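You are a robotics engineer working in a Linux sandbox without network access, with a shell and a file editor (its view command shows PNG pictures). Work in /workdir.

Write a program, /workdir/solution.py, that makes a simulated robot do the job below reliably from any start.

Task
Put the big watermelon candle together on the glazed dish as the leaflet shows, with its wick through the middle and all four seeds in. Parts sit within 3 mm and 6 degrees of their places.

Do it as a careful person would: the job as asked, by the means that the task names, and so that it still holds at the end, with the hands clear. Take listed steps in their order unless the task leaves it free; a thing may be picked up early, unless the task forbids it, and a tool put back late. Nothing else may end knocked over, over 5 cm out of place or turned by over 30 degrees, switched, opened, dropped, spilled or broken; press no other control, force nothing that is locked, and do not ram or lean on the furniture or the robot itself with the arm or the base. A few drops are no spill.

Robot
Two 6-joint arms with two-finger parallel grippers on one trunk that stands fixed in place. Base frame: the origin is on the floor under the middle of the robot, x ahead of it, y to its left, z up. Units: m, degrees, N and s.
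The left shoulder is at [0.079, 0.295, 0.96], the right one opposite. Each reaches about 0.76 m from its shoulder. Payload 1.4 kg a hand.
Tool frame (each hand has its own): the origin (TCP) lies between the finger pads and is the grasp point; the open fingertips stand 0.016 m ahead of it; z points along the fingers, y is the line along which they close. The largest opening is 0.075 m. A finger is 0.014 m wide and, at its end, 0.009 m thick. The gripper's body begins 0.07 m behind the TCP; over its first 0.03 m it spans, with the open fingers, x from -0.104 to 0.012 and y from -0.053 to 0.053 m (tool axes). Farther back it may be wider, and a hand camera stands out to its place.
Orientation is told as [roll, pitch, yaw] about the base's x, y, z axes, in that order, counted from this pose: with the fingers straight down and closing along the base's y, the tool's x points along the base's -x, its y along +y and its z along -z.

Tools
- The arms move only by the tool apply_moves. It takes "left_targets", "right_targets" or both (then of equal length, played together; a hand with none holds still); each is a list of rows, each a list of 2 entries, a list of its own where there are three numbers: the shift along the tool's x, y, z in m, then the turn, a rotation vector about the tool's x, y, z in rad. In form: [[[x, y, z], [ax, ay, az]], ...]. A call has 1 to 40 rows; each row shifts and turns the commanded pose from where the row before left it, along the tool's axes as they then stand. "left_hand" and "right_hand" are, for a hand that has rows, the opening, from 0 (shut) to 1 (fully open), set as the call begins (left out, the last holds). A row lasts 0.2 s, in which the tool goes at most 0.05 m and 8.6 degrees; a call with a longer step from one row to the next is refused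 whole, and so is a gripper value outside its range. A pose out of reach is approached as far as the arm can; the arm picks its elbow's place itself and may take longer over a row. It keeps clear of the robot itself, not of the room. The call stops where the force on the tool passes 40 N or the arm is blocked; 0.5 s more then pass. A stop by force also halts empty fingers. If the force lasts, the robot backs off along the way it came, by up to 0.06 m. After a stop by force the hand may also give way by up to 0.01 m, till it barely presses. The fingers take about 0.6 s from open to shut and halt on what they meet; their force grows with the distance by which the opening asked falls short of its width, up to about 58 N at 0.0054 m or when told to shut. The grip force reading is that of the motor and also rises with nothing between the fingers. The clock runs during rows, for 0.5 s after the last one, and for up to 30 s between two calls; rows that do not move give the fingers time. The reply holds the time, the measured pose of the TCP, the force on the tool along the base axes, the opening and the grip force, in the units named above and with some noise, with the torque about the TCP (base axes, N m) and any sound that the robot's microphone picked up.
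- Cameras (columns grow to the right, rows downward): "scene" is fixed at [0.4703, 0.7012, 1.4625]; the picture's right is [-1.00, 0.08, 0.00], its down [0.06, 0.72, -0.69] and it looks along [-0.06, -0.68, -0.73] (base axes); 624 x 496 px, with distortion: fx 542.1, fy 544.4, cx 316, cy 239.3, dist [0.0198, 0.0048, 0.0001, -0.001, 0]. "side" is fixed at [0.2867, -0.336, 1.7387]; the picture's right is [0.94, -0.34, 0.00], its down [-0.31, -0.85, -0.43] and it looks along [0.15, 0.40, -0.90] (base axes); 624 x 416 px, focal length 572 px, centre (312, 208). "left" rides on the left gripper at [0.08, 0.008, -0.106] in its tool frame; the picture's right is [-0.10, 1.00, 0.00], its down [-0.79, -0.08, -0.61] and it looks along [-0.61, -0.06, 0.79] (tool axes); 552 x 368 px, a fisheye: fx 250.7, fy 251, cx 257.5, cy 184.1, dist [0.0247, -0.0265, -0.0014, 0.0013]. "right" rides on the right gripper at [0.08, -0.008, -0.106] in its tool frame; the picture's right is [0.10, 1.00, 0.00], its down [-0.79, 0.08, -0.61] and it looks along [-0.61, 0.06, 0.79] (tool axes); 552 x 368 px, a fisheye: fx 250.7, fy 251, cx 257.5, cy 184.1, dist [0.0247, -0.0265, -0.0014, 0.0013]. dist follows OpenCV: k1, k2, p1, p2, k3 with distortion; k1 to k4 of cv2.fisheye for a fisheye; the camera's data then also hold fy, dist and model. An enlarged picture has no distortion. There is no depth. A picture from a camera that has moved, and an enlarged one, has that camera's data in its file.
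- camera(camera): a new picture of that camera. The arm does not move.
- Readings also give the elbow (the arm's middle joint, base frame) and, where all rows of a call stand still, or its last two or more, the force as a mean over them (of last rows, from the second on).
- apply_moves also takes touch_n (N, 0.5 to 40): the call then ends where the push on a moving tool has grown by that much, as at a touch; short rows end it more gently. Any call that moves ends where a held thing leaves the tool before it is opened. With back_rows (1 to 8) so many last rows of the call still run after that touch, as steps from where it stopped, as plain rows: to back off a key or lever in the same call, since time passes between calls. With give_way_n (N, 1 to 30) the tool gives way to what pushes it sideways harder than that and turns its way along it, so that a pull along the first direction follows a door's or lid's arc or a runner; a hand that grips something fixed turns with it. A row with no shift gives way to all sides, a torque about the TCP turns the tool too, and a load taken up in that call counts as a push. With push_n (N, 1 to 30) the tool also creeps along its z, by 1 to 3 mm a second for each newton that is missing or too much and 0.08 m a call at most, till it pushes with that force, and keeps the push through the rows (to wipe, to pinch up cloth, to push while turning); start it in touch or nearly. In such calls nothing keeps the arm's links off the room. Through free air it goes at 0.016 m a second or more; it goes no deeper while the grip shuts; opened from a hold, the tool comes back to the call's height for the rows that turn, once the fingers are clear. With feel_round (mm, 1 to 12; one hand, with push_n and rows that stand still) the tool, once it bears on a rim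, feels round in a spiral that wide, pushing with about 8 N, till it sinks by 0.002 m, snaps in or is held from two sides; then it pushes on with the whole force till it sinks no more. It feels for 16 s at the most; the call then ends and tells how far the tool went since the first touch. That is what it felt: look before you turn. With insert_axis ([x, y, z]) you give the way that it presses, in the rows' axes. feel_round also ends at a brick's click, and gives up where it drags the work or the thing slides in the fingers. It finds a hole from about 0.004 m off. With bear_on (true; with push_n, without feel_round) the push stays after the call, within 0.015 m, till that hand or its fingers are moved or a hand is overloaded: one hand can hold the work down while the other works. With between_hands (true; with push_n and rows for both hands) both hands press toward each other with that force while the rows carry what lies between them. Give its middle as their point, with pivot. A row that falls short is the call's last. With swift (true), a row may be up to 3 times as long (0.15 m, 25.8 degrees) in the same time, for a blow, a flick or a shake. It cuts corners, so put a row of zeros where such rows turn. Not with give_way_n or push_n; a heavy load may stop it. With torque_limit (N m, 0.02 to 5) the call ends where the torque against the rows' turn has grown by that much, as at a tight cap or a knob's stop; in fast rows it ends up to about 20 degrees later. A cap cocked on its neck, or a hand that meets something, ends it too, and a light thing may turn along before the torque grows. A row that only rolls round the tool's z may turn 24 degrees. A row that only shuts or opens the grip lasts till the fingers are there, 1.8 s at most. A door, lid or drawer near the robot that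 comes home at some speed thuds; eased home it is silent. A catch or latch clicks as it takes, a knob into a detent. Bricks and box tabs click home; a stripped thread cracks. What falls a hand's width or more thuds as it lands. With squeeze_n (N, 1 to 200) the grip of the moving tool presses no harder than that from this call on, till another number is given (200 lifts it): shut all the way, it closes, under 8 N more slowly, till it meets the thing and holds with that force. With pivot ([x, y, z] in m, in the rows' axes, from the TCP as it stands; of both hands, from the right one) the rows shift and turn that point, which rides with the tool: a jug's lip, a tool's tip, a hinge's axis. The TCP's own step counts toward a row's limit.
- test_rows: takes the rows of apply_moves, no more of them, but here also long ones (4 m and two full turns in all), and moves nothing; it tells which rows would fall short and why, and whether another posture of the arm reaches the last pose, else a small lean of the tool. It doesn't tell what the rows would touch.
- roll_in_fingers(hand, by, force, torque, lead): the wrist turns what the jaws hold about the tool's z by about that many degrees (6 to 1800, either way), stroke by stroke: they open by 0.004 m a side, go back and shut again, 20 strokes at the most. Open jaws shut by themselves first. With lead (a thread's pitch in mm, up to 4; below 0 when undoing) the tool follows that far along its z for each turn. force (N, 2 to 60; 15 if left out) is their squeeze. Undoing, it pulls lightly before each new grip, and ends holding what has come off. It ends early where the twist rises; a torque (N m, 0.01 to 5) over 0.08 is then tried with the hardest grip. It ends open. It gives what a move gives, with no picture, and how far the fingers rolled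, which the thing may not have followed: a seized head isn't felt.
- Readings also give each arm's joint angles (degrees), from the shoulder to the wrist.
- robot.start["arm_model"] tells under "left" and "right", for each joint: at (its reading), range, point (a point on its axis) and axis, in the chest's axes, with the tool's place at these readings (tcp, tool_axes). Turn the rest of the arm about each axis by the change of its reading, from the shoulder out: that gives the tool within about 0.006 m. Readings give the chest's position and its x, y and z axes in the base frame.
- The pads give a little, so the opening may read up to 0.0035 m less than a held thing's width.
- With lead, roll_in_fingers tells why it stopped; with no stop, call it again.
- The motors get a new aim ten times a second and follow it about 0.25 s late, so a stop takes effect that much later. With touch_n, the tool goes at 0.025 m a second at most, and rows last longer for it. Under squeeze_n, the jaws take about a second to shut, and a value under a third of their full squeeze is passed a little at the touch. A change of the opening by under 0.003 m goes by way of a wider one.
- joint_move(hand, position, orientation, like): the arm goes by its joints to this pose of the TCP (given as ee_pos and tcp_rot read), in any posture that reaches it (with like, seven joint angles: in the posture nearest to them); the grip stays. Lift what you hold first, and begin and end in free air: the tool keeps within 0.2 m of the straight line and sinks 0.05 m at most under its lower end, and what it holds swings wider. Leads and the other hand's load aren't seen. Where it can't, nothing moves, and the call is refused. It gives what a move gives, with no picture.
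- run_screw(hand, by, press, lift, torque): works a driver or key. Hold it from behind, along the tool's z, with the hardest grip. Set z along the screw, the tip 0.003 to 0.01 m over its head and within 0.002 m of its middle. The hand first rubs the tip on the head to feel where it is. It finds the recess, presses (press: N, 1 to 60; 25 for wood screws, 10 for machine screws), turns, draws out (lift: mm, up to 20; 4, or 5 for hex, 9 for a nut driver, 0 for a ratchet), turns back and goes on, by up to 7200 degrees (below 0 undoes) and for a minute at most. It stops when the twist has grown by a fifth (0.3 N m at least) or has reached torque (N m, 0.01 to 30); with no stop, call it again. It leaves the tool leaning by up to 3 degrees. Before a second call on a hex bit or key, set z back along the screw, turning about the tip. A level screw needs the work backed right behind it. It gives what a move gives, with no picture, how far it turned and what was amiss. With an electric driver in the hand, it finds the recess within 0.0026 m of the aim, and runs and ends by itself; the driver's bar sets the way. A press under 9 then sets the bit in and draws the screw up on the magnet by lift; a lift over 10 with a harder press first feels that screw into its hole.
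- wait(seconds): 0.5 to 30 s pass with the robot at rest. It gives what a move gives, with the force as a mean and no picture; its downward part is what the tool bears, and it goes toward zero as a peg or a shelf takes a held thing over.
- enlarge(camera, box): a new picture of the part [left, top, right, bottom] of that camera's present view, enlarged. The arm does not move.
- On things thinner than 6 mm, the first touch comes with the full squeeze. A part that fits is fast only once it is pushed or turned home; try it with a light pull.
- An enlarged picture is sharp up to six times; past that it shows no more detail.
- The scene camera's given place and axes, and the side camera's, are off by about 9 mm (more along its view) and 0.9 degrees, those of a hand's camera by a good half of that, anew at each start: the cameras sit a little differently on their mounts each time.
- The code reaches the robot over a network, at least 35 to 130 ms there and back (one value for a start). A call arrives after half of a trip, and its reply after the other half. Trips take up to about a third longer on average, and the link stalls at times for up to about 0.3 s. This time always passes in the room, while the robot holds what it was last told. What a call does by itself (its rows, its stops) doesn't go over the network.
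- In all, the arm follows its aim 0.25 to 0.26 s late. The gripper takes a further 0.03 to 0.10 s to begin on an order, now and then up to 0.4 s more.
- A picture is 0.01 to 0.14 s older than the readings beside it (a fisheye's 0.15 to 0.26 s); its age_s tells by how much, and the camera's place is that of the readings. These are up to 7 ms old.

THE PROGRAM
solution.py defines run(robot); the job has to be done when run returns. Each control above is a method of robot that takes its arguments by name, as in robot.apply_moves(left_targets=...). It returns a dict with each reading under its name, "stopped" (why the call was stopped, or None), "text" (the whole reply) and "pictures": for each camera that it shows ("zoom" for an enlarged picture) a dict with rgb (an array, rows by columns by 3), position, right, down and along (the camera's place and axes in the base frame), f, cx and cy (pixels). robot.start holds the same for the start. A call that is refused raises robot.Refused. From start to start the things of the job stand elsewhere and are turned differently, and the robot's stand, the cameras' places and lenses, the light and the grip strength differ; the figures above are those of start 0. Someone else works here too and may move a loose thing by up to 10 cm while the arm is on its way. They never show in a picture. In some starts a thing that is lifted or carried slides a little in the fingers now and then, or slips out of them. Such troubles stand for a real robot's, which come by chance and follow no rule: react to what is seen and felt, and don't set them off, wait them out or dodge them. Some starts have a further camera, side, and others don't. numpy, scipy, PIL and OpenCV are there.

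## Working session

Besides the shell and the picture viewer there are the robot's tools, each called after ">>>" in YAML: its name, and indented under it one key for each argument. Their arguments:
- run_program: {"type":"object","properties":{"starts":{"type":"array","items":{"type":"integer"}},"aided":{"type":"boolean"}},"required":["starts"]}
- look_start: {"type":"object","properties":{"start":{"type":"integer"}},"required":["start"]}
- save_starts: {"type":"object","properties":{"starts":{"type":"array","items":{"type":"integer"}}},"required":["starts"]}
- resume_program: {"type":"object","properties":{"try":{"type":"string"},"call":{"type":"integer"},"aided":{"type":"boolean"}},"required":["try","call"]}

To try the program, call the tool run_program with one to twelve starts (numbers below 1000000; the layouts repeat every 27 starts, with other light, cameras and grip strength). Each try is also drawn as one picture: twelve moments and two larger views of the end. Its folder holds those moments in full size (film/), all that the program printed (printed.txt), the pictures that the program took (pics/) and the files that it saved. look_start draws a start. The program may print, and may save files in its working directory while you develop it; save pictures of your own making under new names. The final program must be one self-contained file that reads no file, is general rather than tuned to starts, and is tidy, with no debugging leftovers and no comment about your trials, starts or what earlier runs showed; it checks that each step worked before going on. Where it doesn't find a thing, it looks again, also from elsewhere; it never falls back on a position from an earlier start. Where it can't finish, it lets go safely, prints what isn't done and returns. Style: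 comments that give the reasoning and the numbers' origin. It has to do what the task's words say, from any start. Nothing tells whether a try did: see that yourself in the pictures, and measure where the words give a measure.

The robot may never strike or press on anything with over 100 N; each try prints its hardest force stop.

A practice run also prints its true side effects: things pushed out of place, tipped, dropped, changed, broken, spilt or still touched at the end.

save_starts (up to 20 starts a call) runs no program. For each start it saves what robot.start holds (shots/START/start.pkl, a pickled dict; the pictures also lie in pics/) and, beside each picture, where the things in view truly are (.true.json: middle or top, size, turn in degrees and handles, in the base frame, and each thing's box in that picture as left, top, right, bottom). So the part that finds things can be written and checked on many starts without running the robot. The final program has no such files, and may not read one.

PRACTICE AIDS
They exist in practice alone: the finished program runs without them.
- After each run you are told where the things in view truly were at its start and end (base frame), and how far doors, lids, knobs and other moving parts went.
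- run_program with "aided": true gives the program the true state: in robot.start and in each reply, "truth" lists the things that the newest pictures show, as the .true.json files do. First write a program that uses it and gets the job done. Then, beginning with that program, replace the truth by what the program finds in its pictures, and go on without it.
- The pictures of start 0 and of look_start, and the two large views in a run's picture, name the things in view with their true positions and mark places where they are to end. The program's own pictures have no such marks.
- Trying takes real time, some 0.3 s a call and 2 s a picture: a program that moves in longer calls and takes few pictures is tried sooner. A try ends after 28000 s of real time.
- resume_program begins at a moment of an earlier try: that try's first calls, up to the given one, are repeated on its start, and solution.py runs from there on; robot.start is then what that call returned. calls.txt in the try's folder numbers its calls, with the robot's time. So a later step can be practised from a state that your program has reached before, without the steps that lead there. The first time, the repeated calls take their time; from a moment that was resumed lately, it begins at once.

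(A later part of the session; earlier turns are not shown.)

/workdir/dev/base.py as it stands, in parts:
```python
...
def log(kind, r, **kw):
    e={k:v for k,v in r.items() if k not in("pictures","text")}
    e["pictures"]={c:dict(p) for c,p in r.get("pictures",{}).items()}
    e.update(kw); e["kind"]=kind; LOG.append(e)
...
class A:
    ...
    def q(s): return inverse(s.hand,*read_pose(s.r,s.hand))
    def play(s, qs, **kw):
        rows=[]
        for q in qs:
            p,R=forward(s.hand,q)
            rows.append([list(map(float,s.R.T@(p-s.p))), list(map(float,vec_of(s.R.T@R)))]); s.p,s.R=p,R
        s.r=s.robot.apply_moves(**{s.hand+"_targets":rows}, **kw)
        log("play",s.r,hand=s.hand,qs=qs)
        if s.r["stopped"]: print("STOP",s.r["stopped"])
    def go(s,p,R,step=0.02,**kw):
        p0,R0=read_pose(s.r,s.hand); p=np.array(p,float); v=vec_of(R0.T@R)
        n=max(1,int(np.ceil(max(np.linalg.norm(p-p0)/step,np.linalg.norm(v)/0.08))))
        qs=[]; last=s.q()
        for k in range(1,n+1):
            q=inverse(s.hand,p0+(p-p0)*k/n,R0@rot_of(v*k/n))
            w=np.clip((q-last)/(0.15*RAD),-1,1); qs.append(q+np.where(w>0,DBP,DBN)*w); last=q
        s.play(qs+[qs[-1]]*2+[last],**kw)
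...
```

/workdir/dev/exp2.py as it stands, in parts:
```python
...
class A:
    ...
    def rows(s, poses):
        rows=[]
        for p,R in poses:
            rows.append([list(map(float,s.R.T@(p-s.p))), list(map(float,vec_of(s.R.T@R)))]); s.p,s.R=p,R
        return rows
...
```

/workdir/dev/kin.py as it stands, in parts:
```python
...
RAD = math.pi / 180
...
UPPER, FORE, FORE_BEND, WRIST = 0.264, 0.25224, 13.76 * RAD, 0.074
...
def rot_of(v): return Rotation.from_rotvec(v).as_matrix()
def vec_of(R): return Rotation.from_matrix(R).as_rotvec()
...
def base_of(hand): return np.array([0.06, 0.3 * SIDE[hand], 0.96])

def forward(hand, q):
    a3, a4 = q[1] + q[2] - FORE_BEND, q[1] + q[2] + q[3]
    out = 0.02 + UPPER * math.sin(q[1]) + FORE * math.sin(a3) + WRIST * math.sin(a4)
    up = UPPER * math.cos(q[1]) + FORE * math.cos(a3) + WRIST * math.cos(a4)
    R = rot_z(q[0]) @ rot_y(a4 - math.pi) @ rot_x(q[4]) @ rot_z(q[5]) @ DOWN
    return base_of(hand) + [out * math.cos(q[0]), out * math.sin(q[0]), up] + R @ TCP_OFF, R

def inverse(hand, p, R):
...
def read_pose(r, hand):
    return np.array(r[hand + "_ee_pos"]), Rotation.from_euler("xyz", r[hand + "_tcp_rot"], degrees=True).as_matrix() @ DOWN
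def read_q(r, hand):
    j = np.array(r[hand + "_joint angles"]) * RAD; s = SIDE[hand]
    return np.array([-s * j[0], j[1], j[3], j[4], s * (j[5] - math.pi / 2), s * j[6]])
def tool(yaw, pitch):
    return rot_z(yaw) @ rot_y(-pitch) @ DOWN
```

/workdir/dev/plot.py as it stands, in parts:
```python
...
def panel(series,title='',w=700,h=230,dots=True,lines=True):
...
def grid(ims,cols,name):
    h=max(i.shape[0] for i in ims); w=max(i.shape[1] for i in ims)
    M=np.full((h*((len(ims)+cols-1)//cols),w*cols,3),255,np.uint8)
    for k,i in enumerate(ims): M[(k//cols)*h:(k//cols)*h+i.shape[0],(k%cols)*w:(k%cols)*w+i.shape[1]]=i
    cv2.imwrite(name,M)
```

```bash
cd /workdir/dev; cat > an6.py <<'E'
import pickle,numpy as np
from plot import *
np.set_printoptions(precision=2,suppress=True,linewidth=200)
Ds=[pickle.load(open(f'../runs/009_start{s}/d.pkl','rb')) for s in (4,17)]
ims=[]
for j in range(6):
    S=[]
    for D in Ds:
        for o in D['stair']:
            o=np.array(o); S.append((np.abs(o[:,0,j]),np.abs(o[:,1,j])))
    ims.append(panel(S,f'stair j{j}',w=450,h=220))
    for D in Ds:
        ims.append(panel([(np.array(D[h])[:,0,j],np.array(D[h])[:,1,j]) for h in (2,4,7)],f'rand j{j}',w=450,h=220,lines=False))
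grid(ims,3,'/tmp/m.png')
for D in Ds: print(np.array(D['rep'])[1::2])
E
python3 an6.py
```

```text
[[-0.35  0.18  0.21 -0.45 -0.25  0.24]
 [-0.37  0.17  0.49 -0.5  -0.3   0.19]
 [-0.38  0.28 -0.22  0.03 -0.22  0.28]
 [-0.38  0.12  0.88 -0.7  -0.28  0.22]
 [-0.28  0.12  0.24 -0.29 -0.24  0.19]
 [-0.36  0.12  0.37 -0.4  -0.22  0.27]
 [-0.36  0.24  0.36 -0.37 -0.2   0.29]
 [-0.33  0.2   0.66 -0.49 -0.18  0.28]]
[[-0.63  0.06  1.29 -0.78 -0.24  0.6 ]
 [-0.6   0.07  0.5  -0.27 -0.27  0.62]
 [-0.57  0.09  1.24 -0.75 -0.23  0.64]
 [-0.53  0.08  0.73 -0.37 -0.26  0.58]
 [-0.54 -0.08  1.45 -0.94 -0.26  0.59]
 [-0.48  0.13  0.14 -0.19 -0.24  0.57]
 [-0.46  0.01  0.63 -0.57 -0.24  0.55]
 [-0.47 -0.02  0.63 -0.6  -0.16  0.64]]
```

View /tmp/m.png

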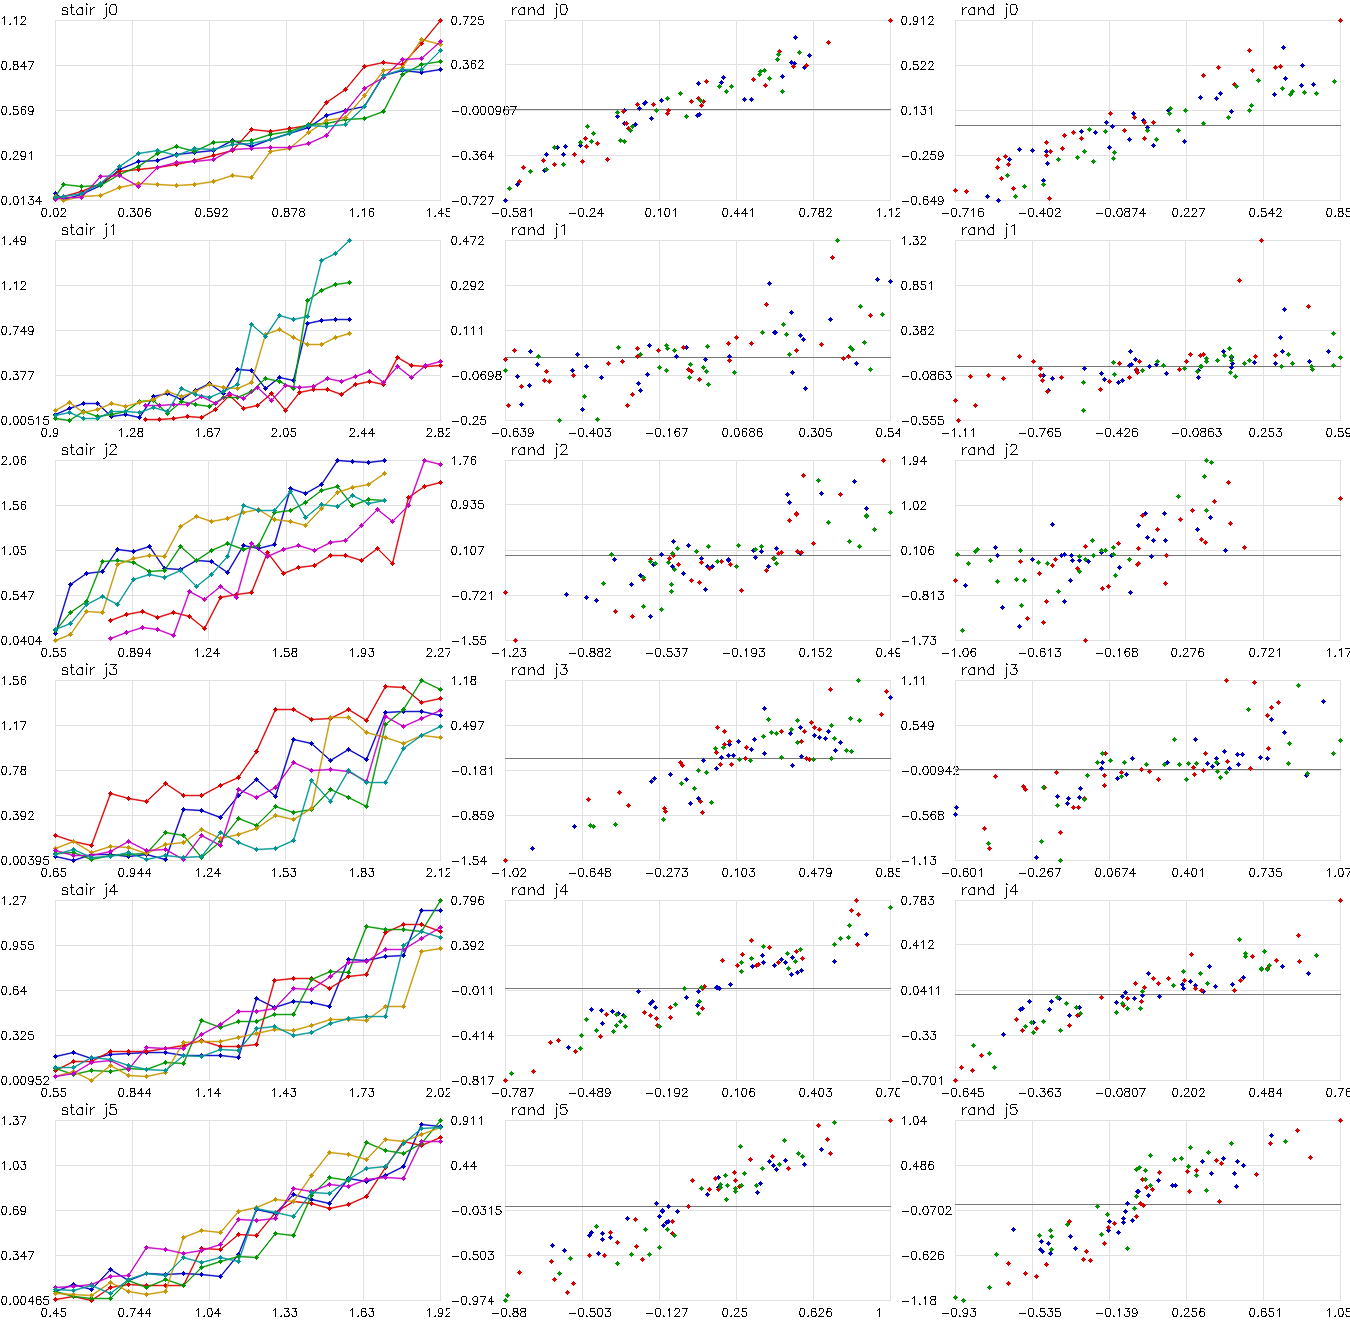

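```bash
cd /workdir/dev; cat > an6b.py <<'E'
import pickle,numpy as np
from kin import *
from plot import *
np.set_printoptions(precision=2,suppress=True,linewidth=200)
ims=[]
for s in (4,17):
    L=pickle.load(open(f'../runs/009_start{s}/log.pkl','rb'))
    if s==4: print(L[5].keys(), L[5]['right_joint angles'],L[5]['right_ee_pos'],L[5]['right_tcp_rot'],L[5]['right_elbow'])
    print('idle arm',np.array([e['left_joint angles'] for e in L]).std(0),np.array([e['left_ee_pos'] for e in L]).std(0)*1e3,np.array([e['left_tcp_rot'] for e in L]).std(0),np.array([e['left_elbow'] for e in L]).std(0)*1e3)
    for e in L[-16:][:10]: print(np.array(e['right_ee_pos'])*1e3, read_q(e,'right')/RAD, (read_q(e,'right')-e['qs'][-1])/RAD)
    for j in (1,2,3):
        E=L[2:71]
        ims.append(panel([(range(len(E)),[read_q(e,'right')[j]/RAD for e in E]),(range(len(E)),[e['qs'][-1][j]/RAD for e in E])],f'j{j}',w=600,h=330))
grid(ims,3,'/tmp/m.png')
E
python3 an6b.py
```

```text
dict_keys(['stopped', 'time', 'left_ee_pos', 'left_tcp_rot', 'left_force', 'left_mean force', 'left_torque', 'left_gripper_width', 'left_grip_force', 'left_joint angles', 'left_elbow', 'right_ee_pos', 'right_tcp_rot', 'right_force', 'right_mean force', 'right_torque', 'right_gripper_width', 'right_grip_force', 'right_joint angles', 'right_elbow', "right joints allow a turn about the tool's z of", 'chest position', 'chest axes', 'truth', 'pictures', 'hand', 'qs', 'kind']) [39.2, 46.1, 0.0, 60.6, 63.4, 81.3, -35.3] [0.4229, -0.0037, 0.8858] [1.3, -13.1, 75.2] [0.2232, -0.1663, 1.1456]
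idle arm [0. 0. 0. 0. 0. 0. 0.] [0.04 0.06 0.01] [0.   0.   0.05] [0. 0. 0.]
[432.3  -3.  912.7] [38.6 45.6 55.4 66.9  8.5 35.3] [-0.4   0.12 -0.33  0.34 -0.25  0.24]
[433.1  -2.4 897.7] [38.7 45.6 58.7 63.4  8.5 35.3] [-0.3   0.2   0.11 -0.38 -0.25  0.24]
[432.9  -2.8 911.9] [38.6 45.6 55.6 66.6  8.5 35.3] [-0.4   0.12 -0.13  0.04 -0.25  0.24]
[432.5  -3.2 896.5] [38.6 45.6 59.  63.3  8.5 35.3] [-0.4   0.2   0.41 -0.48 -0.25  0.24]
[431.8  -3.  909.9] [38.7 45.6 56.  66.4  8.5 35.3] [-0.3   0.12  0.27 -0.16 -0.25  0.24]
[433.   -2.7 898.8] [38.6 45.6 58.5 63.7  8.5 35.3] [-0.4   0.2  -0.09 -0.08 -0.25  0.24]
[432.6  -3.1 908.9] [38.7 45.6 56.3 66.   8.5 35.3] [-0.3   0.12  0.57 -0.56 -0.25  0.24]
[431.9  -3.7 895.1] [38.6 45.6 59.3 63.1  8.5 35.3] [-0.4   0.2   0.71 -0.68 -0.25  0.24]
[432.1  -2.9 910.2] [38.7 45.6 56.  66.4  8.5 35.3] [-0.3   0.12  0.27 -0.16 -0.25  0.24]
[432.1  -2.4 898. ] [38.7 45.6 58.7 63.6  8.5 35.3] [-0.3   0.2   0.11 -0.18 -0.25  0.24]
idle arm [0. 0. 0. 0. 0. 0. 0.] [0.   0.05 0.05] [0. 0. 0.] [0. 0. 0.]
[434.5  -4.6 909.1] [38.3 45.5 56.3 65.9  8.5 35.7] [-0.7   0.02  0.57 -0.66 -0.25  0.64]
[432.3  -6.2 893.7] [38.4 45.5 59.9 63.   8.5 35.7] [-0.6   0.1   1.31 -0.78 -0.25  0.64]
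[433.6  -5.2 906.3] [38.4 45.5 56.9 65.5  8.5 35.7] [-0.6   0.02  1.17 -1.06 -0.25  0.64]
[433.2  -5.3 897.2] [38.4 45.5 59.1 63.5  8.5 35.7] [-0.6   0.1   0.51 -0.28 -0.25  0.64]
[433.9  -4.6 908.5] [38.4 45.5 56.5 65.9  8.5 35.7] [-0.6   0.02  0.77 -0.66 -0.25  0.64]
[432.1  -5.8 893.7] [38.4 45.4 59.9 63.   8.5 35.7] [-0.6  -0.    1.31 -0.78 -0.25  0.64]
[433.3  -4.7 906.3] [38.4 45.5 57.  65.5  8.5 35.7] [-0.6   0.02  1.27 -1.06 -0.25  0.64]
[432.4  -5.2 896.1] [38.5 45.4 59.5 63.3  8.5 35.7] [-0.5  -0.    0.91 -0.48 -0.25  0.64]
[433.9  -3.9 907. ] [38.5 45.5 56.9 65.3  8.5 35.7] [-0.5   0.02  1.17 -1.26 -0.25  0.64]
[432.   -5.6 894.1] [38.4 45.4 60.  62.9  8.5 35.7] [-0.6  -0.    1.41 -0.88 -0.25  0.64]
```

View /tmp/m.png

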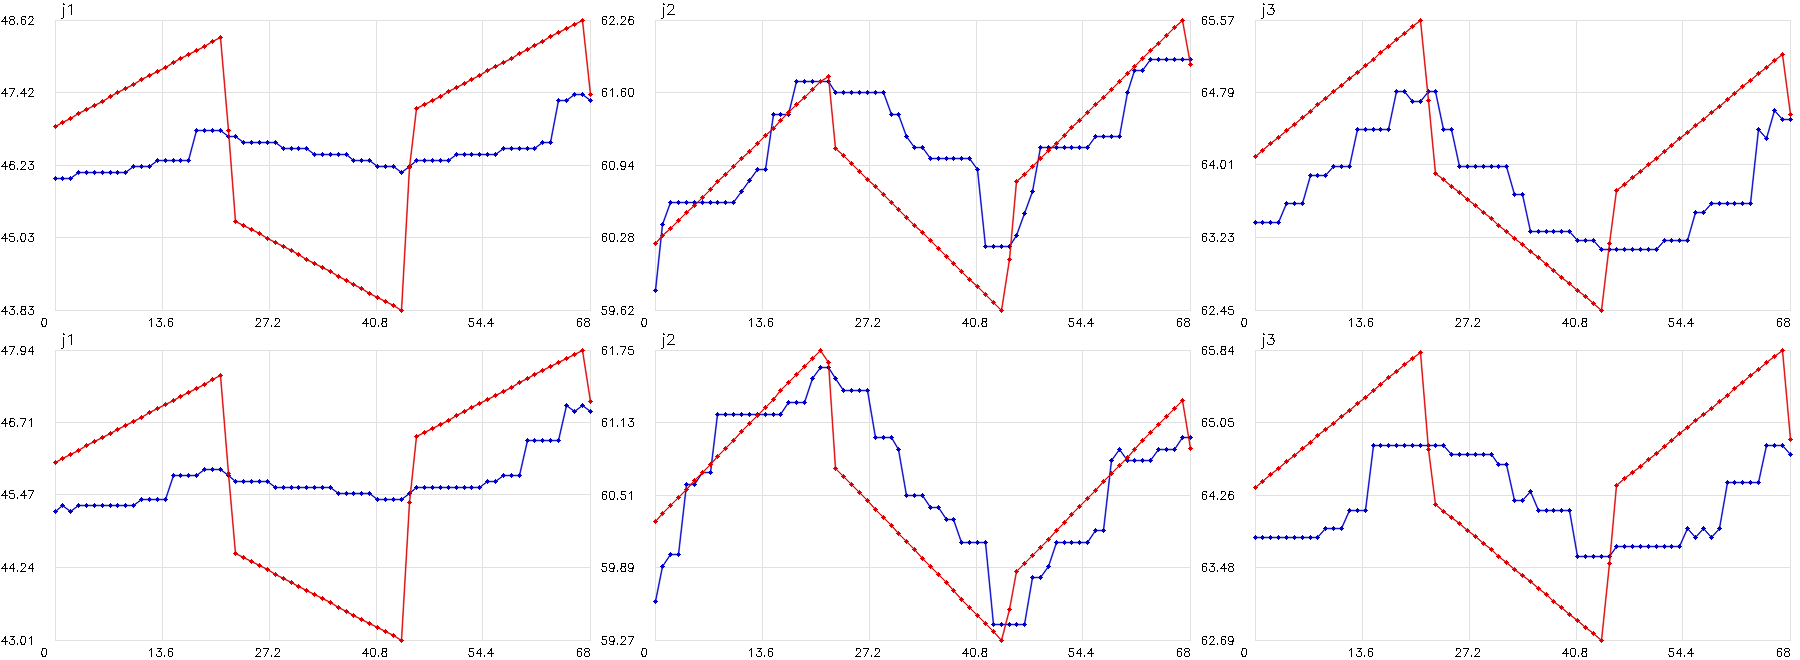

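```bash
cd /workdir/dev; cat > an6c.py <<'E'
import pickle,numpy as np
from kin import *
from plot import *
from scipy.optimize import least_squares
np.set_printoptions(precision=2,suppress=True,linewidth=200)
def qfit(e,h):
    p,R=read_pose(e,h); q0=read_q(e,h); el=np.array(e[h+'_elbow'])
    def res(q):
        pp,RR=forward(h,q); o=0.02+UPPER*math.sin(q[1]); E=base_of(h)+[o*math.cos(q[0]),o*math.sin(q[0]),UPPER*math.cos(q[1])]
        return np.r_[(pp-p)/3e-5,vec_of(RR@R.T)/(.03*RAD),(q-q0)/(.03*RAD),(E-el)/3e-5]
    f=least_squares(res,q0,x_scale=1e-3); return f.x,f.fun
if __name__=='__main__':
  ims=[]
  for s in (4,17):
    L=pickle.load(open(f'../runs/009_start{s}/log.pkl','rb'))
    F=[qfit(e,'right') for e in L]; Q=np.array([f[0] for f in F])/RAD; print('res mean',np.mean([f[1] for f in F],0)); print('res sd',np.std([f[1] for f in F],0))
    C=np.array([e['qs'][-2] if len(e['qs'])>1 else e['qs'][-1] for e in L])/RAD
    E=(C-Q)[1:]; D=np.diff(Q,axis=0)
    for j in range(6):
        m=(np.abs(D[:,j])>(0.2 if j!=1 else .15))&(np.abs(D).max(1)<5)
        others=[k for k in range(6) if k!=j]
        A=np.column_stack([np.sign(D[m,j]),np.ones(m.sum()),E[m][:,others]])
        x=least_squares(lambda x:A@x-E[m,j],np.zeros(7),loss='soft_l1',f_scale=.1).x
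        print(s,j,m.sum(),'band,off',x[:2],'cpl',np.insert(x[2:],j,0),'sd',np.std(A@x-E[m,j]).round(2))
E
python3 an6c.py
```

```text
res mean [ 0.11 -0.39  0.19  0.5   0.28 -0.11 -0.26 -0.29  0.29 -0.42  0.58  0.06  0.4   1.81  0.6 ]
res sd [ 7.13  8.2   5.62 12.22 10.67  3.8   6.78  8.36 13.54 10.58 15.45  0.88 37.32 27.14 38.02]
4 0 59 band,off [0.38 0.21] cpl [ 0.    0.    0.04 -0.01 -0.08 -0.  ] sd 0.42
4 1 68 band,off [ 0.22 -0.77] cpl [ 1.94  0.    0.34  0.7   0.19 -0.04] sd 1.67
4 2 108 band,off [ 0.58 -0.26] cpl [-0.06  0.03  0.   -0.43  0.08 -0.07] sd 0.85
4 3 108 band,off [0.55 0.18] cpl [ 0.01  0.09 -0.32  0.    0.04 -0.09] sd 0.73
4 4 96 band,off [0.57 0.12] cpl [-0.22  0.01  0.1   0.09  0.    0.09] sd 0.99
4 5 78 band,off [0.84 0.  ] cpl [-0.01 -0.01  0.   -0.   -0.06  0.  ] sd 0.15
res mean [ 0.23  0.36 -0.65 -0.48  0.23 -0.02  0.18  0.85 -1.55  1.29 -0.16 -0.11  1.41  0.69  3.14]
res sd [ 7.5   8.91  4.88 13.3  11.11  4.09  7.44  7.24 11.74  9.24 17.11  0.85 33.16 31.23 33.98]
17 0 64 band,off [0.15 0.18] cpl [ 0.    0.12  0.08  0.03 -0.07  0.06] sd 0.42
17 1 89 band,off [ 0.19 -0.97] cpl [ 1.69  0.   -0.12  0.63  0.24 -0.13] sd 1.54
17 2 118 band,off [ 0.2  -0.28] cpl [-0.08 -0.06  0.   -0.53  0.2   0.54] sd 0.89
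17 3 106 band,off [0.35 0.4 ] cpl [-0.21  0.18 -0.55  0.    0.24  0.25] sd 0.86
17 4 93 band,off [0.34 0.22] cpl [-0.19  0.13  0.28  0.19  0.   -0.05] sd 1.1
17 5 78 band,off [0.73 0.02] cpl [-0.09 -0.02  0.02  0.02 -0.03  0.  ] sd 0.17
```

```bash
cd /workdir/dev; cat > an6d.py <<'E'
import pickle,numpy as np
from kin import *
from plot import *
np.set_printoptions(precision=2,suppress=True,linewidth=200)
ims=[]; h='right'
for s in (4,17):
    L=pickle.load(open(f'../runs/009_start{s}/log.pkl','rb'))[2:]
    Q=np.array([read_q(e,h) for e in L]); Qi=np.array([inverse(h,*read_pose(e,h)) for e in L]); C=np.array([e['qs'][-1] for e in L])
    el=np.array([e[h+'_elbow'] for e in L])-base_of(h)
    qe=np.stack([np.arctan2(el[:,1],el[:,0]),np.arctan2(np.hypot(el[:,0],el[:,1])-.02,el[:,2])],1)
    n=range(len(L))
    ims.append(panel([(n,(Qi-Q)[:,j]/RAD) for j in range(6)],'ik-read',w=900,h=260,dots=False))
    ims.append(panel([(n,(qe-Q[:,:2])[:,j]/RAD) for j in range(2)],'elbow-read',w=900,h=260,dots=False))
    dp=np.array([read_pose(e,h)[0]-forward(h,q)[0] for e,q in zip(L,Q)])*1e3
    ims.append(panel([(n,dp[:,j]) for j in range(3)],'p-FK',w=900,h=260,dots=False))
    ims.append(panel([(n,(C-Q)[:,j]/RAD) for j in range(4)],'cmd-read',w=900,h=260,dots=False))
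grid(ims,2,'/tmp/m.png')
E
python3 an6d.py
```

```text
(no output)
```

View /tmp/m.png

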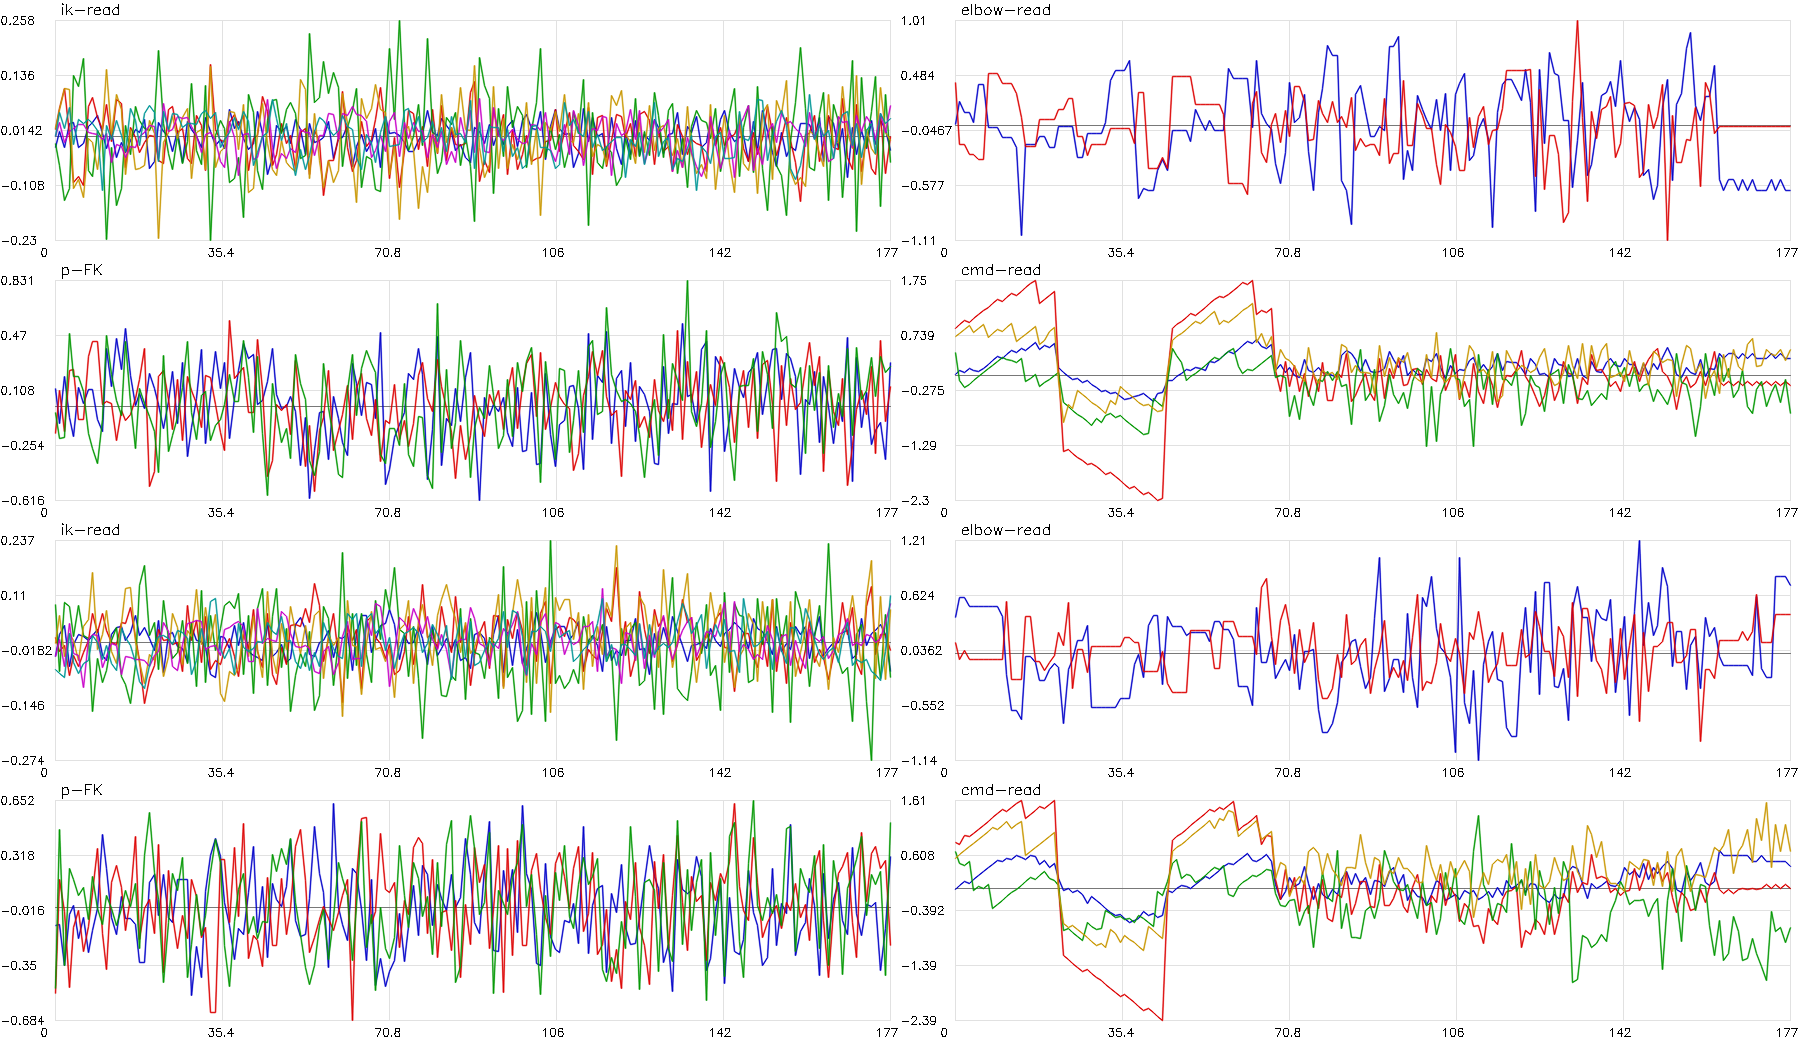

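```bash
cd /workdir/dev; sed -i 's/,(E-el)\/3e-5\]/]/' an6c.py; sed -i "s/C=np.array(\[e\['qs'\]\[-2\] if len(e\['qs'\])>1 else e\['qs'\]\[-1\] for e in L\])/C=np.array([e['qs'][-2] if len(e['qs'])>1 else e['qs'][-1] for e in L])/" an6c.py; python3 an6c.py
```

```text
res mean [-0.    0.    0.   -0.05  0.07 -0.02 -0.01 -0.07 -0.09 -0.1  -0.01  0.04]
res sd [0.28 0.22 0.17 0.82 0.97 0.7  0.98 0.97 0.84 0.94 0.62 0.71]
4 0 56 band,off [0.52 0.15] cpl [ 0.   -0.01  0.    0.   -0.   -0.01] sd 0.1
4 1 16 band,off [ 1.75 -0.34] cpl [ 0.05  0.   -0.02  0.04 -0.06  0.1 ] sd 0.17
4 2 74 band,off [ 0.76 -0.31] cpl [-0.3  -0.01  0.   -0.17  0.04 -0.11] sd 0.31
4 3 87 band,off [0.83 0.14] cpl [-0.05  0.01 -0.09  0.   -0.01 -0.05] sd 0.24
4 4 75 band,off [ 0.98 -0.04] cpl [-0.05 -0.   -0.01  0.01  0.   -0.01] sd 0.12
4 5 76 band,off [ 0.84 -0.  ] cpl [-0.02 -0.   -0.02  0.   -0.06  0.  ] sd 0.15
res mean [-0.   -0.02 -0.03  0.09 -0.15  0.02  0.09 -0.11 -0.04  0.11  0.06 -0.05]
res sd [0.27 0.24 0.16 0.89 0.97 0.73 1.05 0.99 0.82 0.83 0.71 0.73]
17 0 57 band,off [0.54 0.1 ] cpl [ 0.    0.03 -0.   -0.01 -0.03 -0.02] sd 0.16
17 1 23 band,off [ 1.69 -0.62] cpl [ 0.19  0.   -0.22  0.03 -0.02  0.04] sd 0.27
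17 2 75 band,off [ 0.65 -0.29] cpl [-0.53 -0.03  0.   -0.3  -0.09  0.16] sd 0.67
17 3 57 band,off [1.03 0.26] cpl [ 0.06  0.01 -0.16  0.    0.02 -0.13] sd 0.33
17 4 38 band,off [1.09 0.  ] cpl [-0.01 -0.02 -0.02  0.03  0.    0.01] sd 0.12
17 5 81 band,off [0.73 0.03] cpl [-0.1  -0.02  0.03  0.02 -0.04  0.  ] sd 0.17
```

```bash
cd /workdir/dev; cat > an6e.py <<'E'
from an6c import *
def jac(h,q):
    p,R=forward(h,q); J=np.zeros((6,6))
    for j in range(6):
        d=np.zeros(6); d[j]=1e-5; p2,R2=forward(h,q+d); J[:,j]=np.r_[p2-p,vec_of(R2@R.T)]/1e-5
    return J
ims=[]; h='right'
for s in (4,17):
    L=pickle.load(open(f'../runs/009_start{s}/log.pkl','rb'))[2:]
    Q=np.array([qfit(e,h)[0] for e in L]); C=np.array([e['qs'][-1] for e in L]); E=(C-Q)/RAD
    T=np.array([jac(h,q).T@np.r_[e[h+'_force'],e[h+'_torque']] for e,q in zip(L,Q)])
    A=np.column_stack([E,np.ones(len(E))]); X=np.linalg.lstsq(A,T,rcond=None)[0]; print(X.T); res=T-A@X; print(res.std(0)); print(np.corrcoef(res.T))
    n=range(len(L))
    for j in (1,2,3):
        ims.append(panel([(n,E[:,j]),(n,T[:,j]/X[j,j])],f'j{j} cmd-q, torque',w=620,h=300,dots=False))
    if s==4: print([(e[h+'_force'],e.get(h+'_mean force')) for e in L[3:6]])
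grid(ims,3,'/tmp/m.png')
E
python3 an6e.py
```

```text
[[-0.39  0.07  0.06  0.13 -0.26  0.01  0.03]
 [ 0.06 -0.11 -0.88 -0.37  0.54 -0.2  -0.13]
 [ 0.3   0.38 -1.22 -0.69  0.67 -0.39 -0.16]
 [ 0.3   0.5  -0.82 -0.56  0.42 -0.33 -0.09]
 [-0.14  0.02  0.02  0.04 -0.15  0.05  0.01]
 [-0.01 -0.06  0.07  0.03 -0.02 -0.02  0.01]]
[0.26 0.5  0.73 0.53 0.09 0.06]
[[ 1.    0.16  0.15  0.14  0.98 -0.41]
 [ 0.16  1.    0.96  0.9   0.14 -0.81]
 [ 0.15  0.96  1.    0.99  0.14 -0.88]
 [ 0.14  0.9   0.99  1.    0.13 -0.89]
 [ 0.98  0.14  0.14  0.13  1.   -0.4 ]
 [-0.41 -0.81 -0.88 -0.89 -0.4   1.  ]]
[([0.7, 0.2, 0.9], [0.0, 0.16, 0.73]), ([-2.4, -1.5, -1.3], [-2.09, -1.65, 0.15]), ([-0.3, -1.1, -0.1], [-0.95, -0.85, 0.61])]
[[-0.52  0.05 -0.01  0.1  -0.06 -0.16  0.02]
 [ 0.04 -0.19 -0.44 -0.3   0.39 -0.11 -0.05]
 [ 0.27 -0.02 -0.49 -0.42  0.54  0.02 -0.05]
 [ 0.29  0.1  -0.28 -0.3   0.37  0.09 -0.03]
 [-0.21  0.02 -0.01  0.02 -0.06 -0.05  0.02]
 [ 0.01 -0.03  0.03  0.03 -0.05 -0.02 -0.  ]]
[0.24 0.6  0.9  0.66 0.09 0.08]
[[ 1.    0.05  0.03  0.01  0.97 -0.26]
 [ 0.05  1.    0.97  0.91  0.05 -0.85]
 [ 0.03  0.97  1.    0.99  0.03 -0.91]
 [ 0.01  0.91  0.99  1.    0.01 -0.91]
 [ 0.97  0.05  0.03  0.01  1.   -0.28]
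 [-0.26 -0.85 -0.91 -0.91 -0.28  1.  ]]
```

View /tmp/m.png

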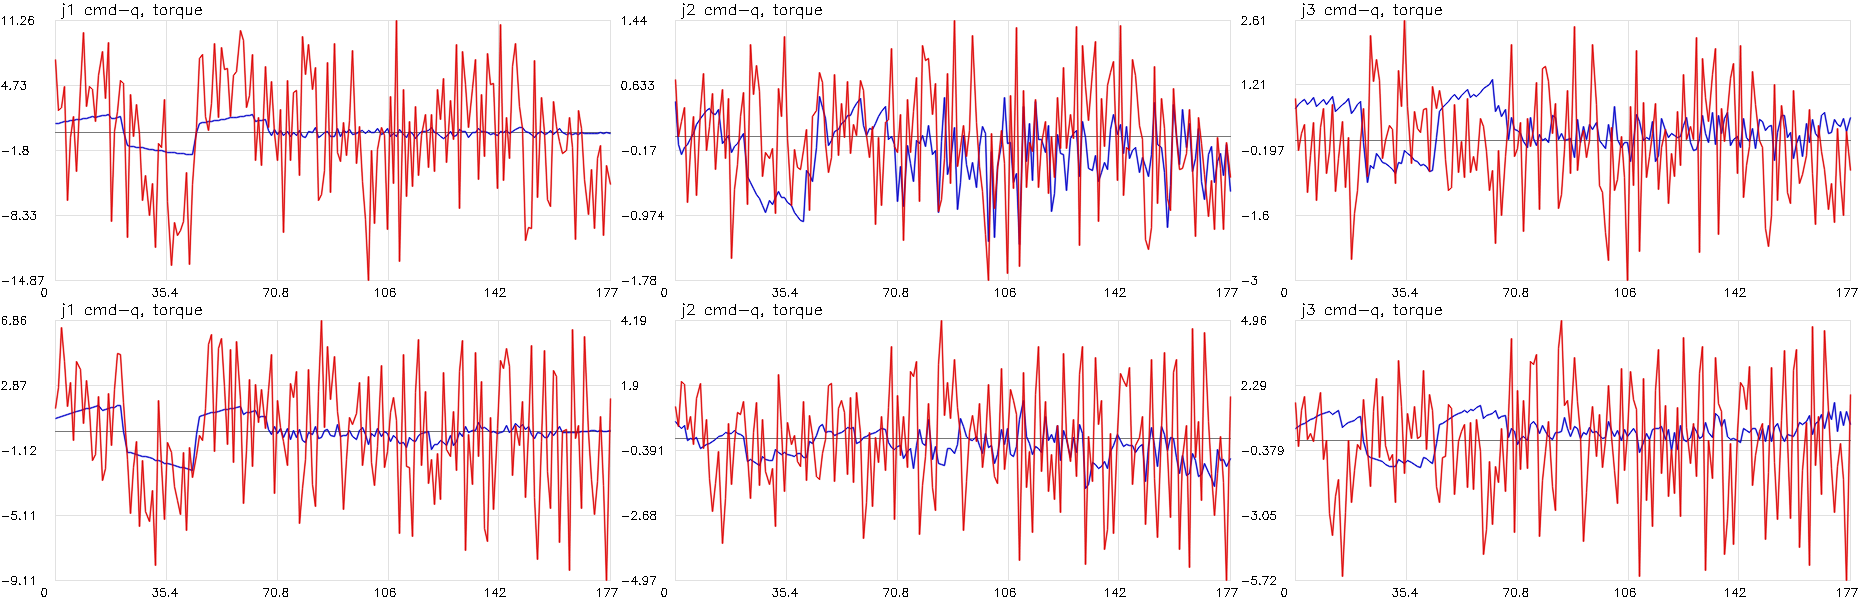

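```bash
cd /workdir/dev; python3 - <<'E'
s=open('base.py').read()
s=s.replace("rows.append([list(map(float,s.R.T@(p-s.p))), list(map(float,vec_of(s.R.T@R)))]); s.p,s.R=p,R","d,w=np.round(s.R.T@(p-s.p),4),np.round(vec_of(s.R.T@R),4); rows.append([d.tolist(),w.tolist()]); s.p,s.R=s.p+s.R@d,s.R@rot_of(w)")
open('base.py','w').write(s)
E
cat > exp7.py <<'E'
def main(robot):
    D={}; hand="right"; a=A(robot,hand)
    BP=np.array([0.55,1.45,0.7,1.0,1.0,0.8])*RAD; BN=np.array([0.45,2.1,1.0,0.9,1.0,0.8])*RAD
    for name,P,R in (("far",np.array([0.43,0.0,0.90]),tool(75*RAD,15*RAD)),("near",np.array([0.36,-0.15,0.90]),tool(60*RAD,15*RAD))):
        a.go(P+[0,0,0.03],R); a.go(P,R); qb=inverse(hand,P,R); I=np.eye(6)*RAD
        for kind,qa,hold in (("z3",inverse(hand,P+[0,0,.012],R),3),("z8",inverse(hand,P+[0,0,.012],R),8),("j3",qb+I[3],6),("j1",qb-1.2*I[1],6),("j2",qb-1.2*I[2],6)):
            out=[]
            for k in range(8):
                for u,v in ((qb,qa),(qa,qb)):
                    L=np.where(v>u,BP,-BN)*(abs(v-u)>0.3*RAD)
                    a.play([u+(v-u)*t+L for t in (0,.25,.5,.75)+(1,)*hold]+[v]); out.append((a.r,v))
            D[name,kind]=[({k:v for k,v in r.items() if k.startswith("right")},v) for r,v in out]
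    pickle.dump(D,open("d.pkl","wb"))
E
cat kin.py cam.py base.py exp7.py > ../solution.py
cat > an7.py <<'E'
from an6c import *
import sys
for s in (4,17):
    D=pickle.load(open(f'../runs/010_start{s}/d.pkl','rb'))
    for k,o in D.items():
        E=np.array([qfit(r,'right')[0]-v for r,v in o])/RAD; P=np.array([r['right_ee_pos']-forward('right',v)[0] for r,v in o])*1e3
        for t,sl in (('up',slice(2,None,2)),('dn',slice(3,None,2))):
            print(s,k,t,E[sl].mean(0)[:5],E[sl].std(0)[:5],'mm',P[sl].std(0))
E
```

```text
(no output)
```

>>> run_program:
  starts: [4,17]
  aided: true

```text
start 4: the program ran to its end; ended at 458 s after 164 calls; force stops 0; side effects: none; picture: runs/010_start4/film.png
truly, at the start (base frame, m): wax rind shell middle [0.539, 0.325, 0.761], turned -54.0 degrees; wax pith shell middle [0.368, 0.327, 0.763], turned 36.0 degrees; short wick middle [0.323, 0.229, 0.773], turned 36.0 degrees; wax melon heart middle [0.543, 0.181, 0.766], turned 119.0 degrees; wax seed middle [0.564, 0.116, 0.747], turned -78.0 degrees; wax seed middle [0.5, -0.028, 0.747], turned -173.0 degrees; wax seed middle [0.332, -0.149, 0.747], turned -127.0 degrees; wax seed middle [0.419, -0.217, 0.747], turned 6.0 degrees; glazed candle dish middle [0.385, 0.08, 0.749], turned -90.0 degrees; melon board middle [0.435, 0.08, 0.737], turned -90.0 degrees
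truly, at the end (base frame, m): wax rind shell middle [0.539, 0.325, 0.761], turned -54.0 degrees; wax pith shell middle [0.368, 0.327, 0.763], turned 36.0 degrees; short wick middle [0.323, 0.229, 0.773], turned 36.0 degrees; wax melon heart middle [0.543, 0.181, 0.766], turned 119.0 degrees; wax seed middle [0.564, 0.116, 0.747], turned -78.0 degrees; wax seed middle [0.5, -0.028, 0.747], turned -173.0 degrees; wax seed middle [0.332, -0.149, 0.747], turned -127.0 degrees; wax seed middle [0.419, -0.217, 0.747], turned 6.0 degrees; glazed candle dish middle [0.385, 0.08, 0.749], turned -90.0 degrees; melon board middle [0.435, 0.08, 0.737], turned -90.0 degrees; melon leaflet middle [0.72, 0.08, 0.863], turned -90.0 degrees

start 17: the program ran to its end; ended at 446 s after 164 calls; force stops 0; side effects: none; picture: runs/010_start17/film.png
truly, at the start (base frame, m): wax rind shell middle [0.517, 0.178, 0.761], turned -171.0 degrees; wax pith shell middle [0.502, 0.3, 0.763], turned -34.0 degrees; short wick middle [0.593, -0.024, 0.773], turned 119.0 degrees; wax melon heart middle [0.37, -0.133, 0.766], turned 16.0 degrees; wax seed middle [0.618, 0.092, 0.747], turned 117.0 degrees; wax seed middle [0.512, -0.187, 0.747], turned -115.0 degrees; wax seed middle [0.405, -0.239, 0.747], turned -97.0 degrees; wax seed middle [0.429, -0.287, 0.747], turned 27.0 degrees; glazed candle dish middle [0.435, 0.03, 0.749], turned -90.0 degrees; melon board middle [0.485, 0.03, 0.737], turned -90.0 degrees
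truly, at the end (base frame, m): wax rind shell middle [0.517, 0.178, 0.761], turned -171.0 degrees; wax pith shell middle [0.502, 0.3, 0.763], turned -34.0 degrees; short wick middle [0.593, -0.024, 0.773], turned 119.0 degrees; wax melon heart middle [0.37, -0.133, 0.766], turned 16.0 degrees; wax seed middle [0.618, 0.092, 0.747], turned 117.0 degrees; wax seed middle [0.512, -0.187, 0.747], turned -115.0 degrees; wax seed middle [0.405, -0.239, 0.747], turned -97.0 degrees; wax seed middle [0.429, -0.287, 0.747], turned 27.0 degrees; glazed candle dish middle [0.435, 0.03, 0.749], turned -90.0 degrees; melon board middle [0.485, 0.03, 0.737], turned -90.0 degrees
```

```bash
cd /workdir/dev; python3 an7.py
```

```text
4 ('far', 'z3') up [ 0.18  0.43  0.49 -0.11 -0.25] [0.04 0.04 0.29 0.18 0.02] mm [0.38 0.57 1.21]
4 ('far', 'z3') dn [ 0.17  0.52 -0.66  0.65 -0.25] [0.02 0.04 0.16 0.07 0.02] mm [0.45 0.37 0.76]
4 ('far', 'z8') up [ 0.12  0.31  0.31  0.06 -0.24] [0.03 0.02 0.18 0.08 0.01] mm [0.36 0.3  0.82]
4 ('far', 'z8') dn [ 0.15  0.42 -0.65  0.59 -0.25] [0.03 0.03 0.24 0.16 0.01] mm [0.37 0.42 0.96]
4 ('far', 'j3') up [ 0.13  0.29  0.04 -0.14 -0.23] [0.02 0.04 0.04 0.28 0.01] mm [1.06 0.72 0.15]
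4 ('far', 'j3') dn [ 0.14  0.29  0.02  0.19 -0.25] [0.02 0.03 0.02 0.27 0.01] mm [0.95 0.66 0.18]
4 ('far', 'j1') up [ 0.09  0.3   0.2   0.25 -0.23] [0.02 0.18 0.19 0.15 0.02] mm [0.37 0.39 1.99]
4 ('far', 'j1') dn [ 0.08 -0.09  0.27  0.22 -0.23] [0.02 0.29 0.21 0.15 0.01] mm [0.46 0.43 2.59]
4 ('far', 'j2') up [ 0.1  -0.45 -0.05  0.02 -0.24] [0.02 0.04 0.33 0.01 0.  ] mm [0.99 0.91 1.38]
4 ('far', 'j2') dn [ 0.09 -0.42  0.15  0.05 -0.19] [0.03 0.04 0.15 0.01 0.02] mm [0.53 0.42 0.82]
4 ('near', 'z3') up [ 0.04 -0.29  0.25  0.15  0.19] [0.09 0.09 0.18 0.14 0.02] mm [0.36 0.54 0.39]
4 ('near', 'z3') dn [ 0.06  0.14 -0.29  0.31  0.19] [0.06 0.15 0.21 0.15 0.03] mm [0.6  0.38 0.38]
4 ('near', 'z8') up [-0.06 -0.34  0.27  0.11  0.19] [0.06 0.16 0.2  0.16 0.01] mm [0.39 0.46 0.48]
4 ('near', 'z8') dn [-0.01  0.3  -0.48  0.39  0.16] [0.1  0.21 0.2  0.2  0.04] mm [0.57 0.5  0.49]
4 ('near', 'j3') up [-0.06  0.2  -0.32  0.11  0.18] [0.04 0.03 0.03 0.15 0.01] mm [0.48 0.43 0.16]
4 ('near', 'j3') dn [ 0.02  0.21 -0.32  0.56  0.12] [0.06 0.02 0.03 0.16 0.04] mm [0.63 0.15 0.22]
4 ('near', 'j1') up [-0.03 -0.15 -0.28  0.38  0.1 ] [0.05 0.2  0.02 0.02 0.01] mm [0.21 0.27 1.14]
4 ('near', 'j1') dn [ 0.02  0.29 -0.21  0.35  0.09] [0.08 0.16 0.01 0.01 0.04] mm [0.34 0.31 0.9 ]
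4 ('near', 'j2') up [ 0.08  0.44 -0.11  0.3   0.  ] [0.04 0.04 0.21 0.03 0.03] mm [1.15 0.44 0.9 ]
4 ('near', 'j2') dn [ 0.07  0.42 -0.25  0.34  0.04] [0.06 0.02 0.15 0.03 0.04] mm [0.89 0.45 0.76]
17 ('far', 'z3') up [ 0.01 -0.36  0.27 -0.28 -0.23] [0.03 0.04 0.42 0.2  0.01] mm [0.7  0.66 1.87]
17 ('far', 'z3') dn [ 0.04 -0.27 -0.71  0.84 -0.23] [0.04 0.03 0.28 0.13 0.01] mm [0.59 0.45 1.08]
17 ('far', 'z8') up [ 0.02 -0.26  0.24 -0.21 -0.2 ] [0.04 0.03 0.29 0.17 0.03] mm [0.49 0.41 1.3 ]
17 ('far', 'z8') dn [ 0.07 -0.19 -0.45  0.68 -0.22] [0.03 0.03 0.44 0.34 0.01] mm [0.63 0.41 1.89]
17 ('far', 'j3') up [ 0.06 -0.09 -0.06 -0.24 -0.22] [0.03 0.03 0.21 0.18 0.02] mm [0.51 0.31 0.75]
17 ('far', 'j3') dn [ 0.04 -0.1  -0.07  0.29 -0.18] [0.02 0.02 0.21 0.38 0.02] mm [0.95 0.67 0.93]
17 ('far', 'j1') up [ 0.07  0.11  0.04  0.45 -0.18] [0.04 0.45 0.14 0.06 0.01] mm [0.73 0.32 3.46]
17 ('far', 'j1') dn [ 0.05 -0.14  0.09  0.45 -0.19] [0.05 0.28 0.06 0.07 0.03] mm [0.66 0.24 2.15]
17 ('far', 'j2') up [ 0.03 -0.11 -0.28  0.35 -0.16] [0.02 0.01 0.46 0.02 0.02] mm [1.53 1.32 2.24]
17 ('far', 'j2') dn [ 0.07 -0.1   0.11  0.39 -0.18] [0.06 0.03 0.41 0.03 0.01] mm [1.53 1.18 1.85]
17 ('near', 'z3') up [ 0.21 -0.45  0.25 -0.2   0.1 ] [0.05 0.16 0.17 0.16 0.01] mm [0.5  0.21 0.45]
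17 ('near', 'z3') dn [ 0.24  0.34 -0.44  0.55  0.09] [0.05 0.11 0.13 0.11 0.01] mm [0.64 0.33 0.42]
17 ('near', 'z8') up [ 0.13 -0.42  0.04  0.02  0.09] [0.05 0.26 0.36 0.27 0.01] mm [0.72 0.41 0.83]
17 ('near', 'z8') dn [ 0.21  0.27 -0.22  0.35  0.05] [0.08 0.13 0.22 0.16 0.04] mm [0.59 0.38 0.72]
17 ('near', 'j3') up [ 0.1   0.21 -0.12 -0.05  0.05] [0.07 0.02 0.01 0.23 0.02] mm [0.75 0.73 0.13]
17 ('near', 'j3') dn [ 0.18  0.18 -0.11  0.42 -0.01] [0.06 0.03 0.02 0.15 0.02] mm [0.6  0.45 0.12]
17 ('near', 'j1') up [ 0.04 -0.4  -0.08  0.21  0.06] [0.04 0.11 0.02 0.01 0.04] mm [0.15 0.22 0.67]
17 ('near', 'j1') dn [ 0.02  0.07 -0.08  0.23  0.03] [0.05 0.09 0.02 0.04 0.03] mm [0.14 0.27 0.52]
17 ('near', 'j2') up [ 0.13  0.17  0.16  0.18 -0.03] [0.04 0.04 0.14 0.01 0.01] mm [0.64 0.52 0.73]
17 ('near', 'j2') dn [ 0.07  0.17 -0.12  0.2  -0.  ] [0.06 0.04 0.2  0.02 0.02] mm [1.1  0.53 0.91]
```

```bash
cd /workdir/dev
python3 - <<'E'
import pickle
L=[e for e in pickle.load(open('/workdir/runs/007_start4/log.pkl','rb')) if e['pictures']]
print([(i,e['tag'],e['hand'][0]) for i,e in enumerate(L) if e['tag']!='cal'])
E
python3 - <<'E'
import pickle,cv2,numpy as np,sys
sys.path.insert(0,'/workdir/dev')
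from plot import grid
ims=[]
for r in ('007_start4','007_start17'):
    L=[e for e in pickle.load(open(f'/workdir/runs/{r}/log.pkl','rb')) if e['pictures'] and 'tips' in e['tag']]
    for e in L[:3]:
        im=list(e['pictures'].values())[0]['rgb'][...,::-1]; im=(255*(im/255.)**0.6).astype(np.uint8).copy(); cv2.putText(im,e['tag']+e['hand'],(4,16),0,.55,(0,255,255)); ims.append(im)
grid(ims,3,'/tmp/m.png')
E
```

```text
[(56, 'seed', 'r'), (57, 'seed', 'r'), (58, 'seed', 'r'), (59, 'seed', 'r'), (60, 'seed', 'r'), (61, 'seed', 'r'), (62, 'tips 0.0752', 'r'), (63, 'tips 0.0225', 'r'), (64, 'tips 0.0000', 'r'), (65, 'wick', 'l')]
```

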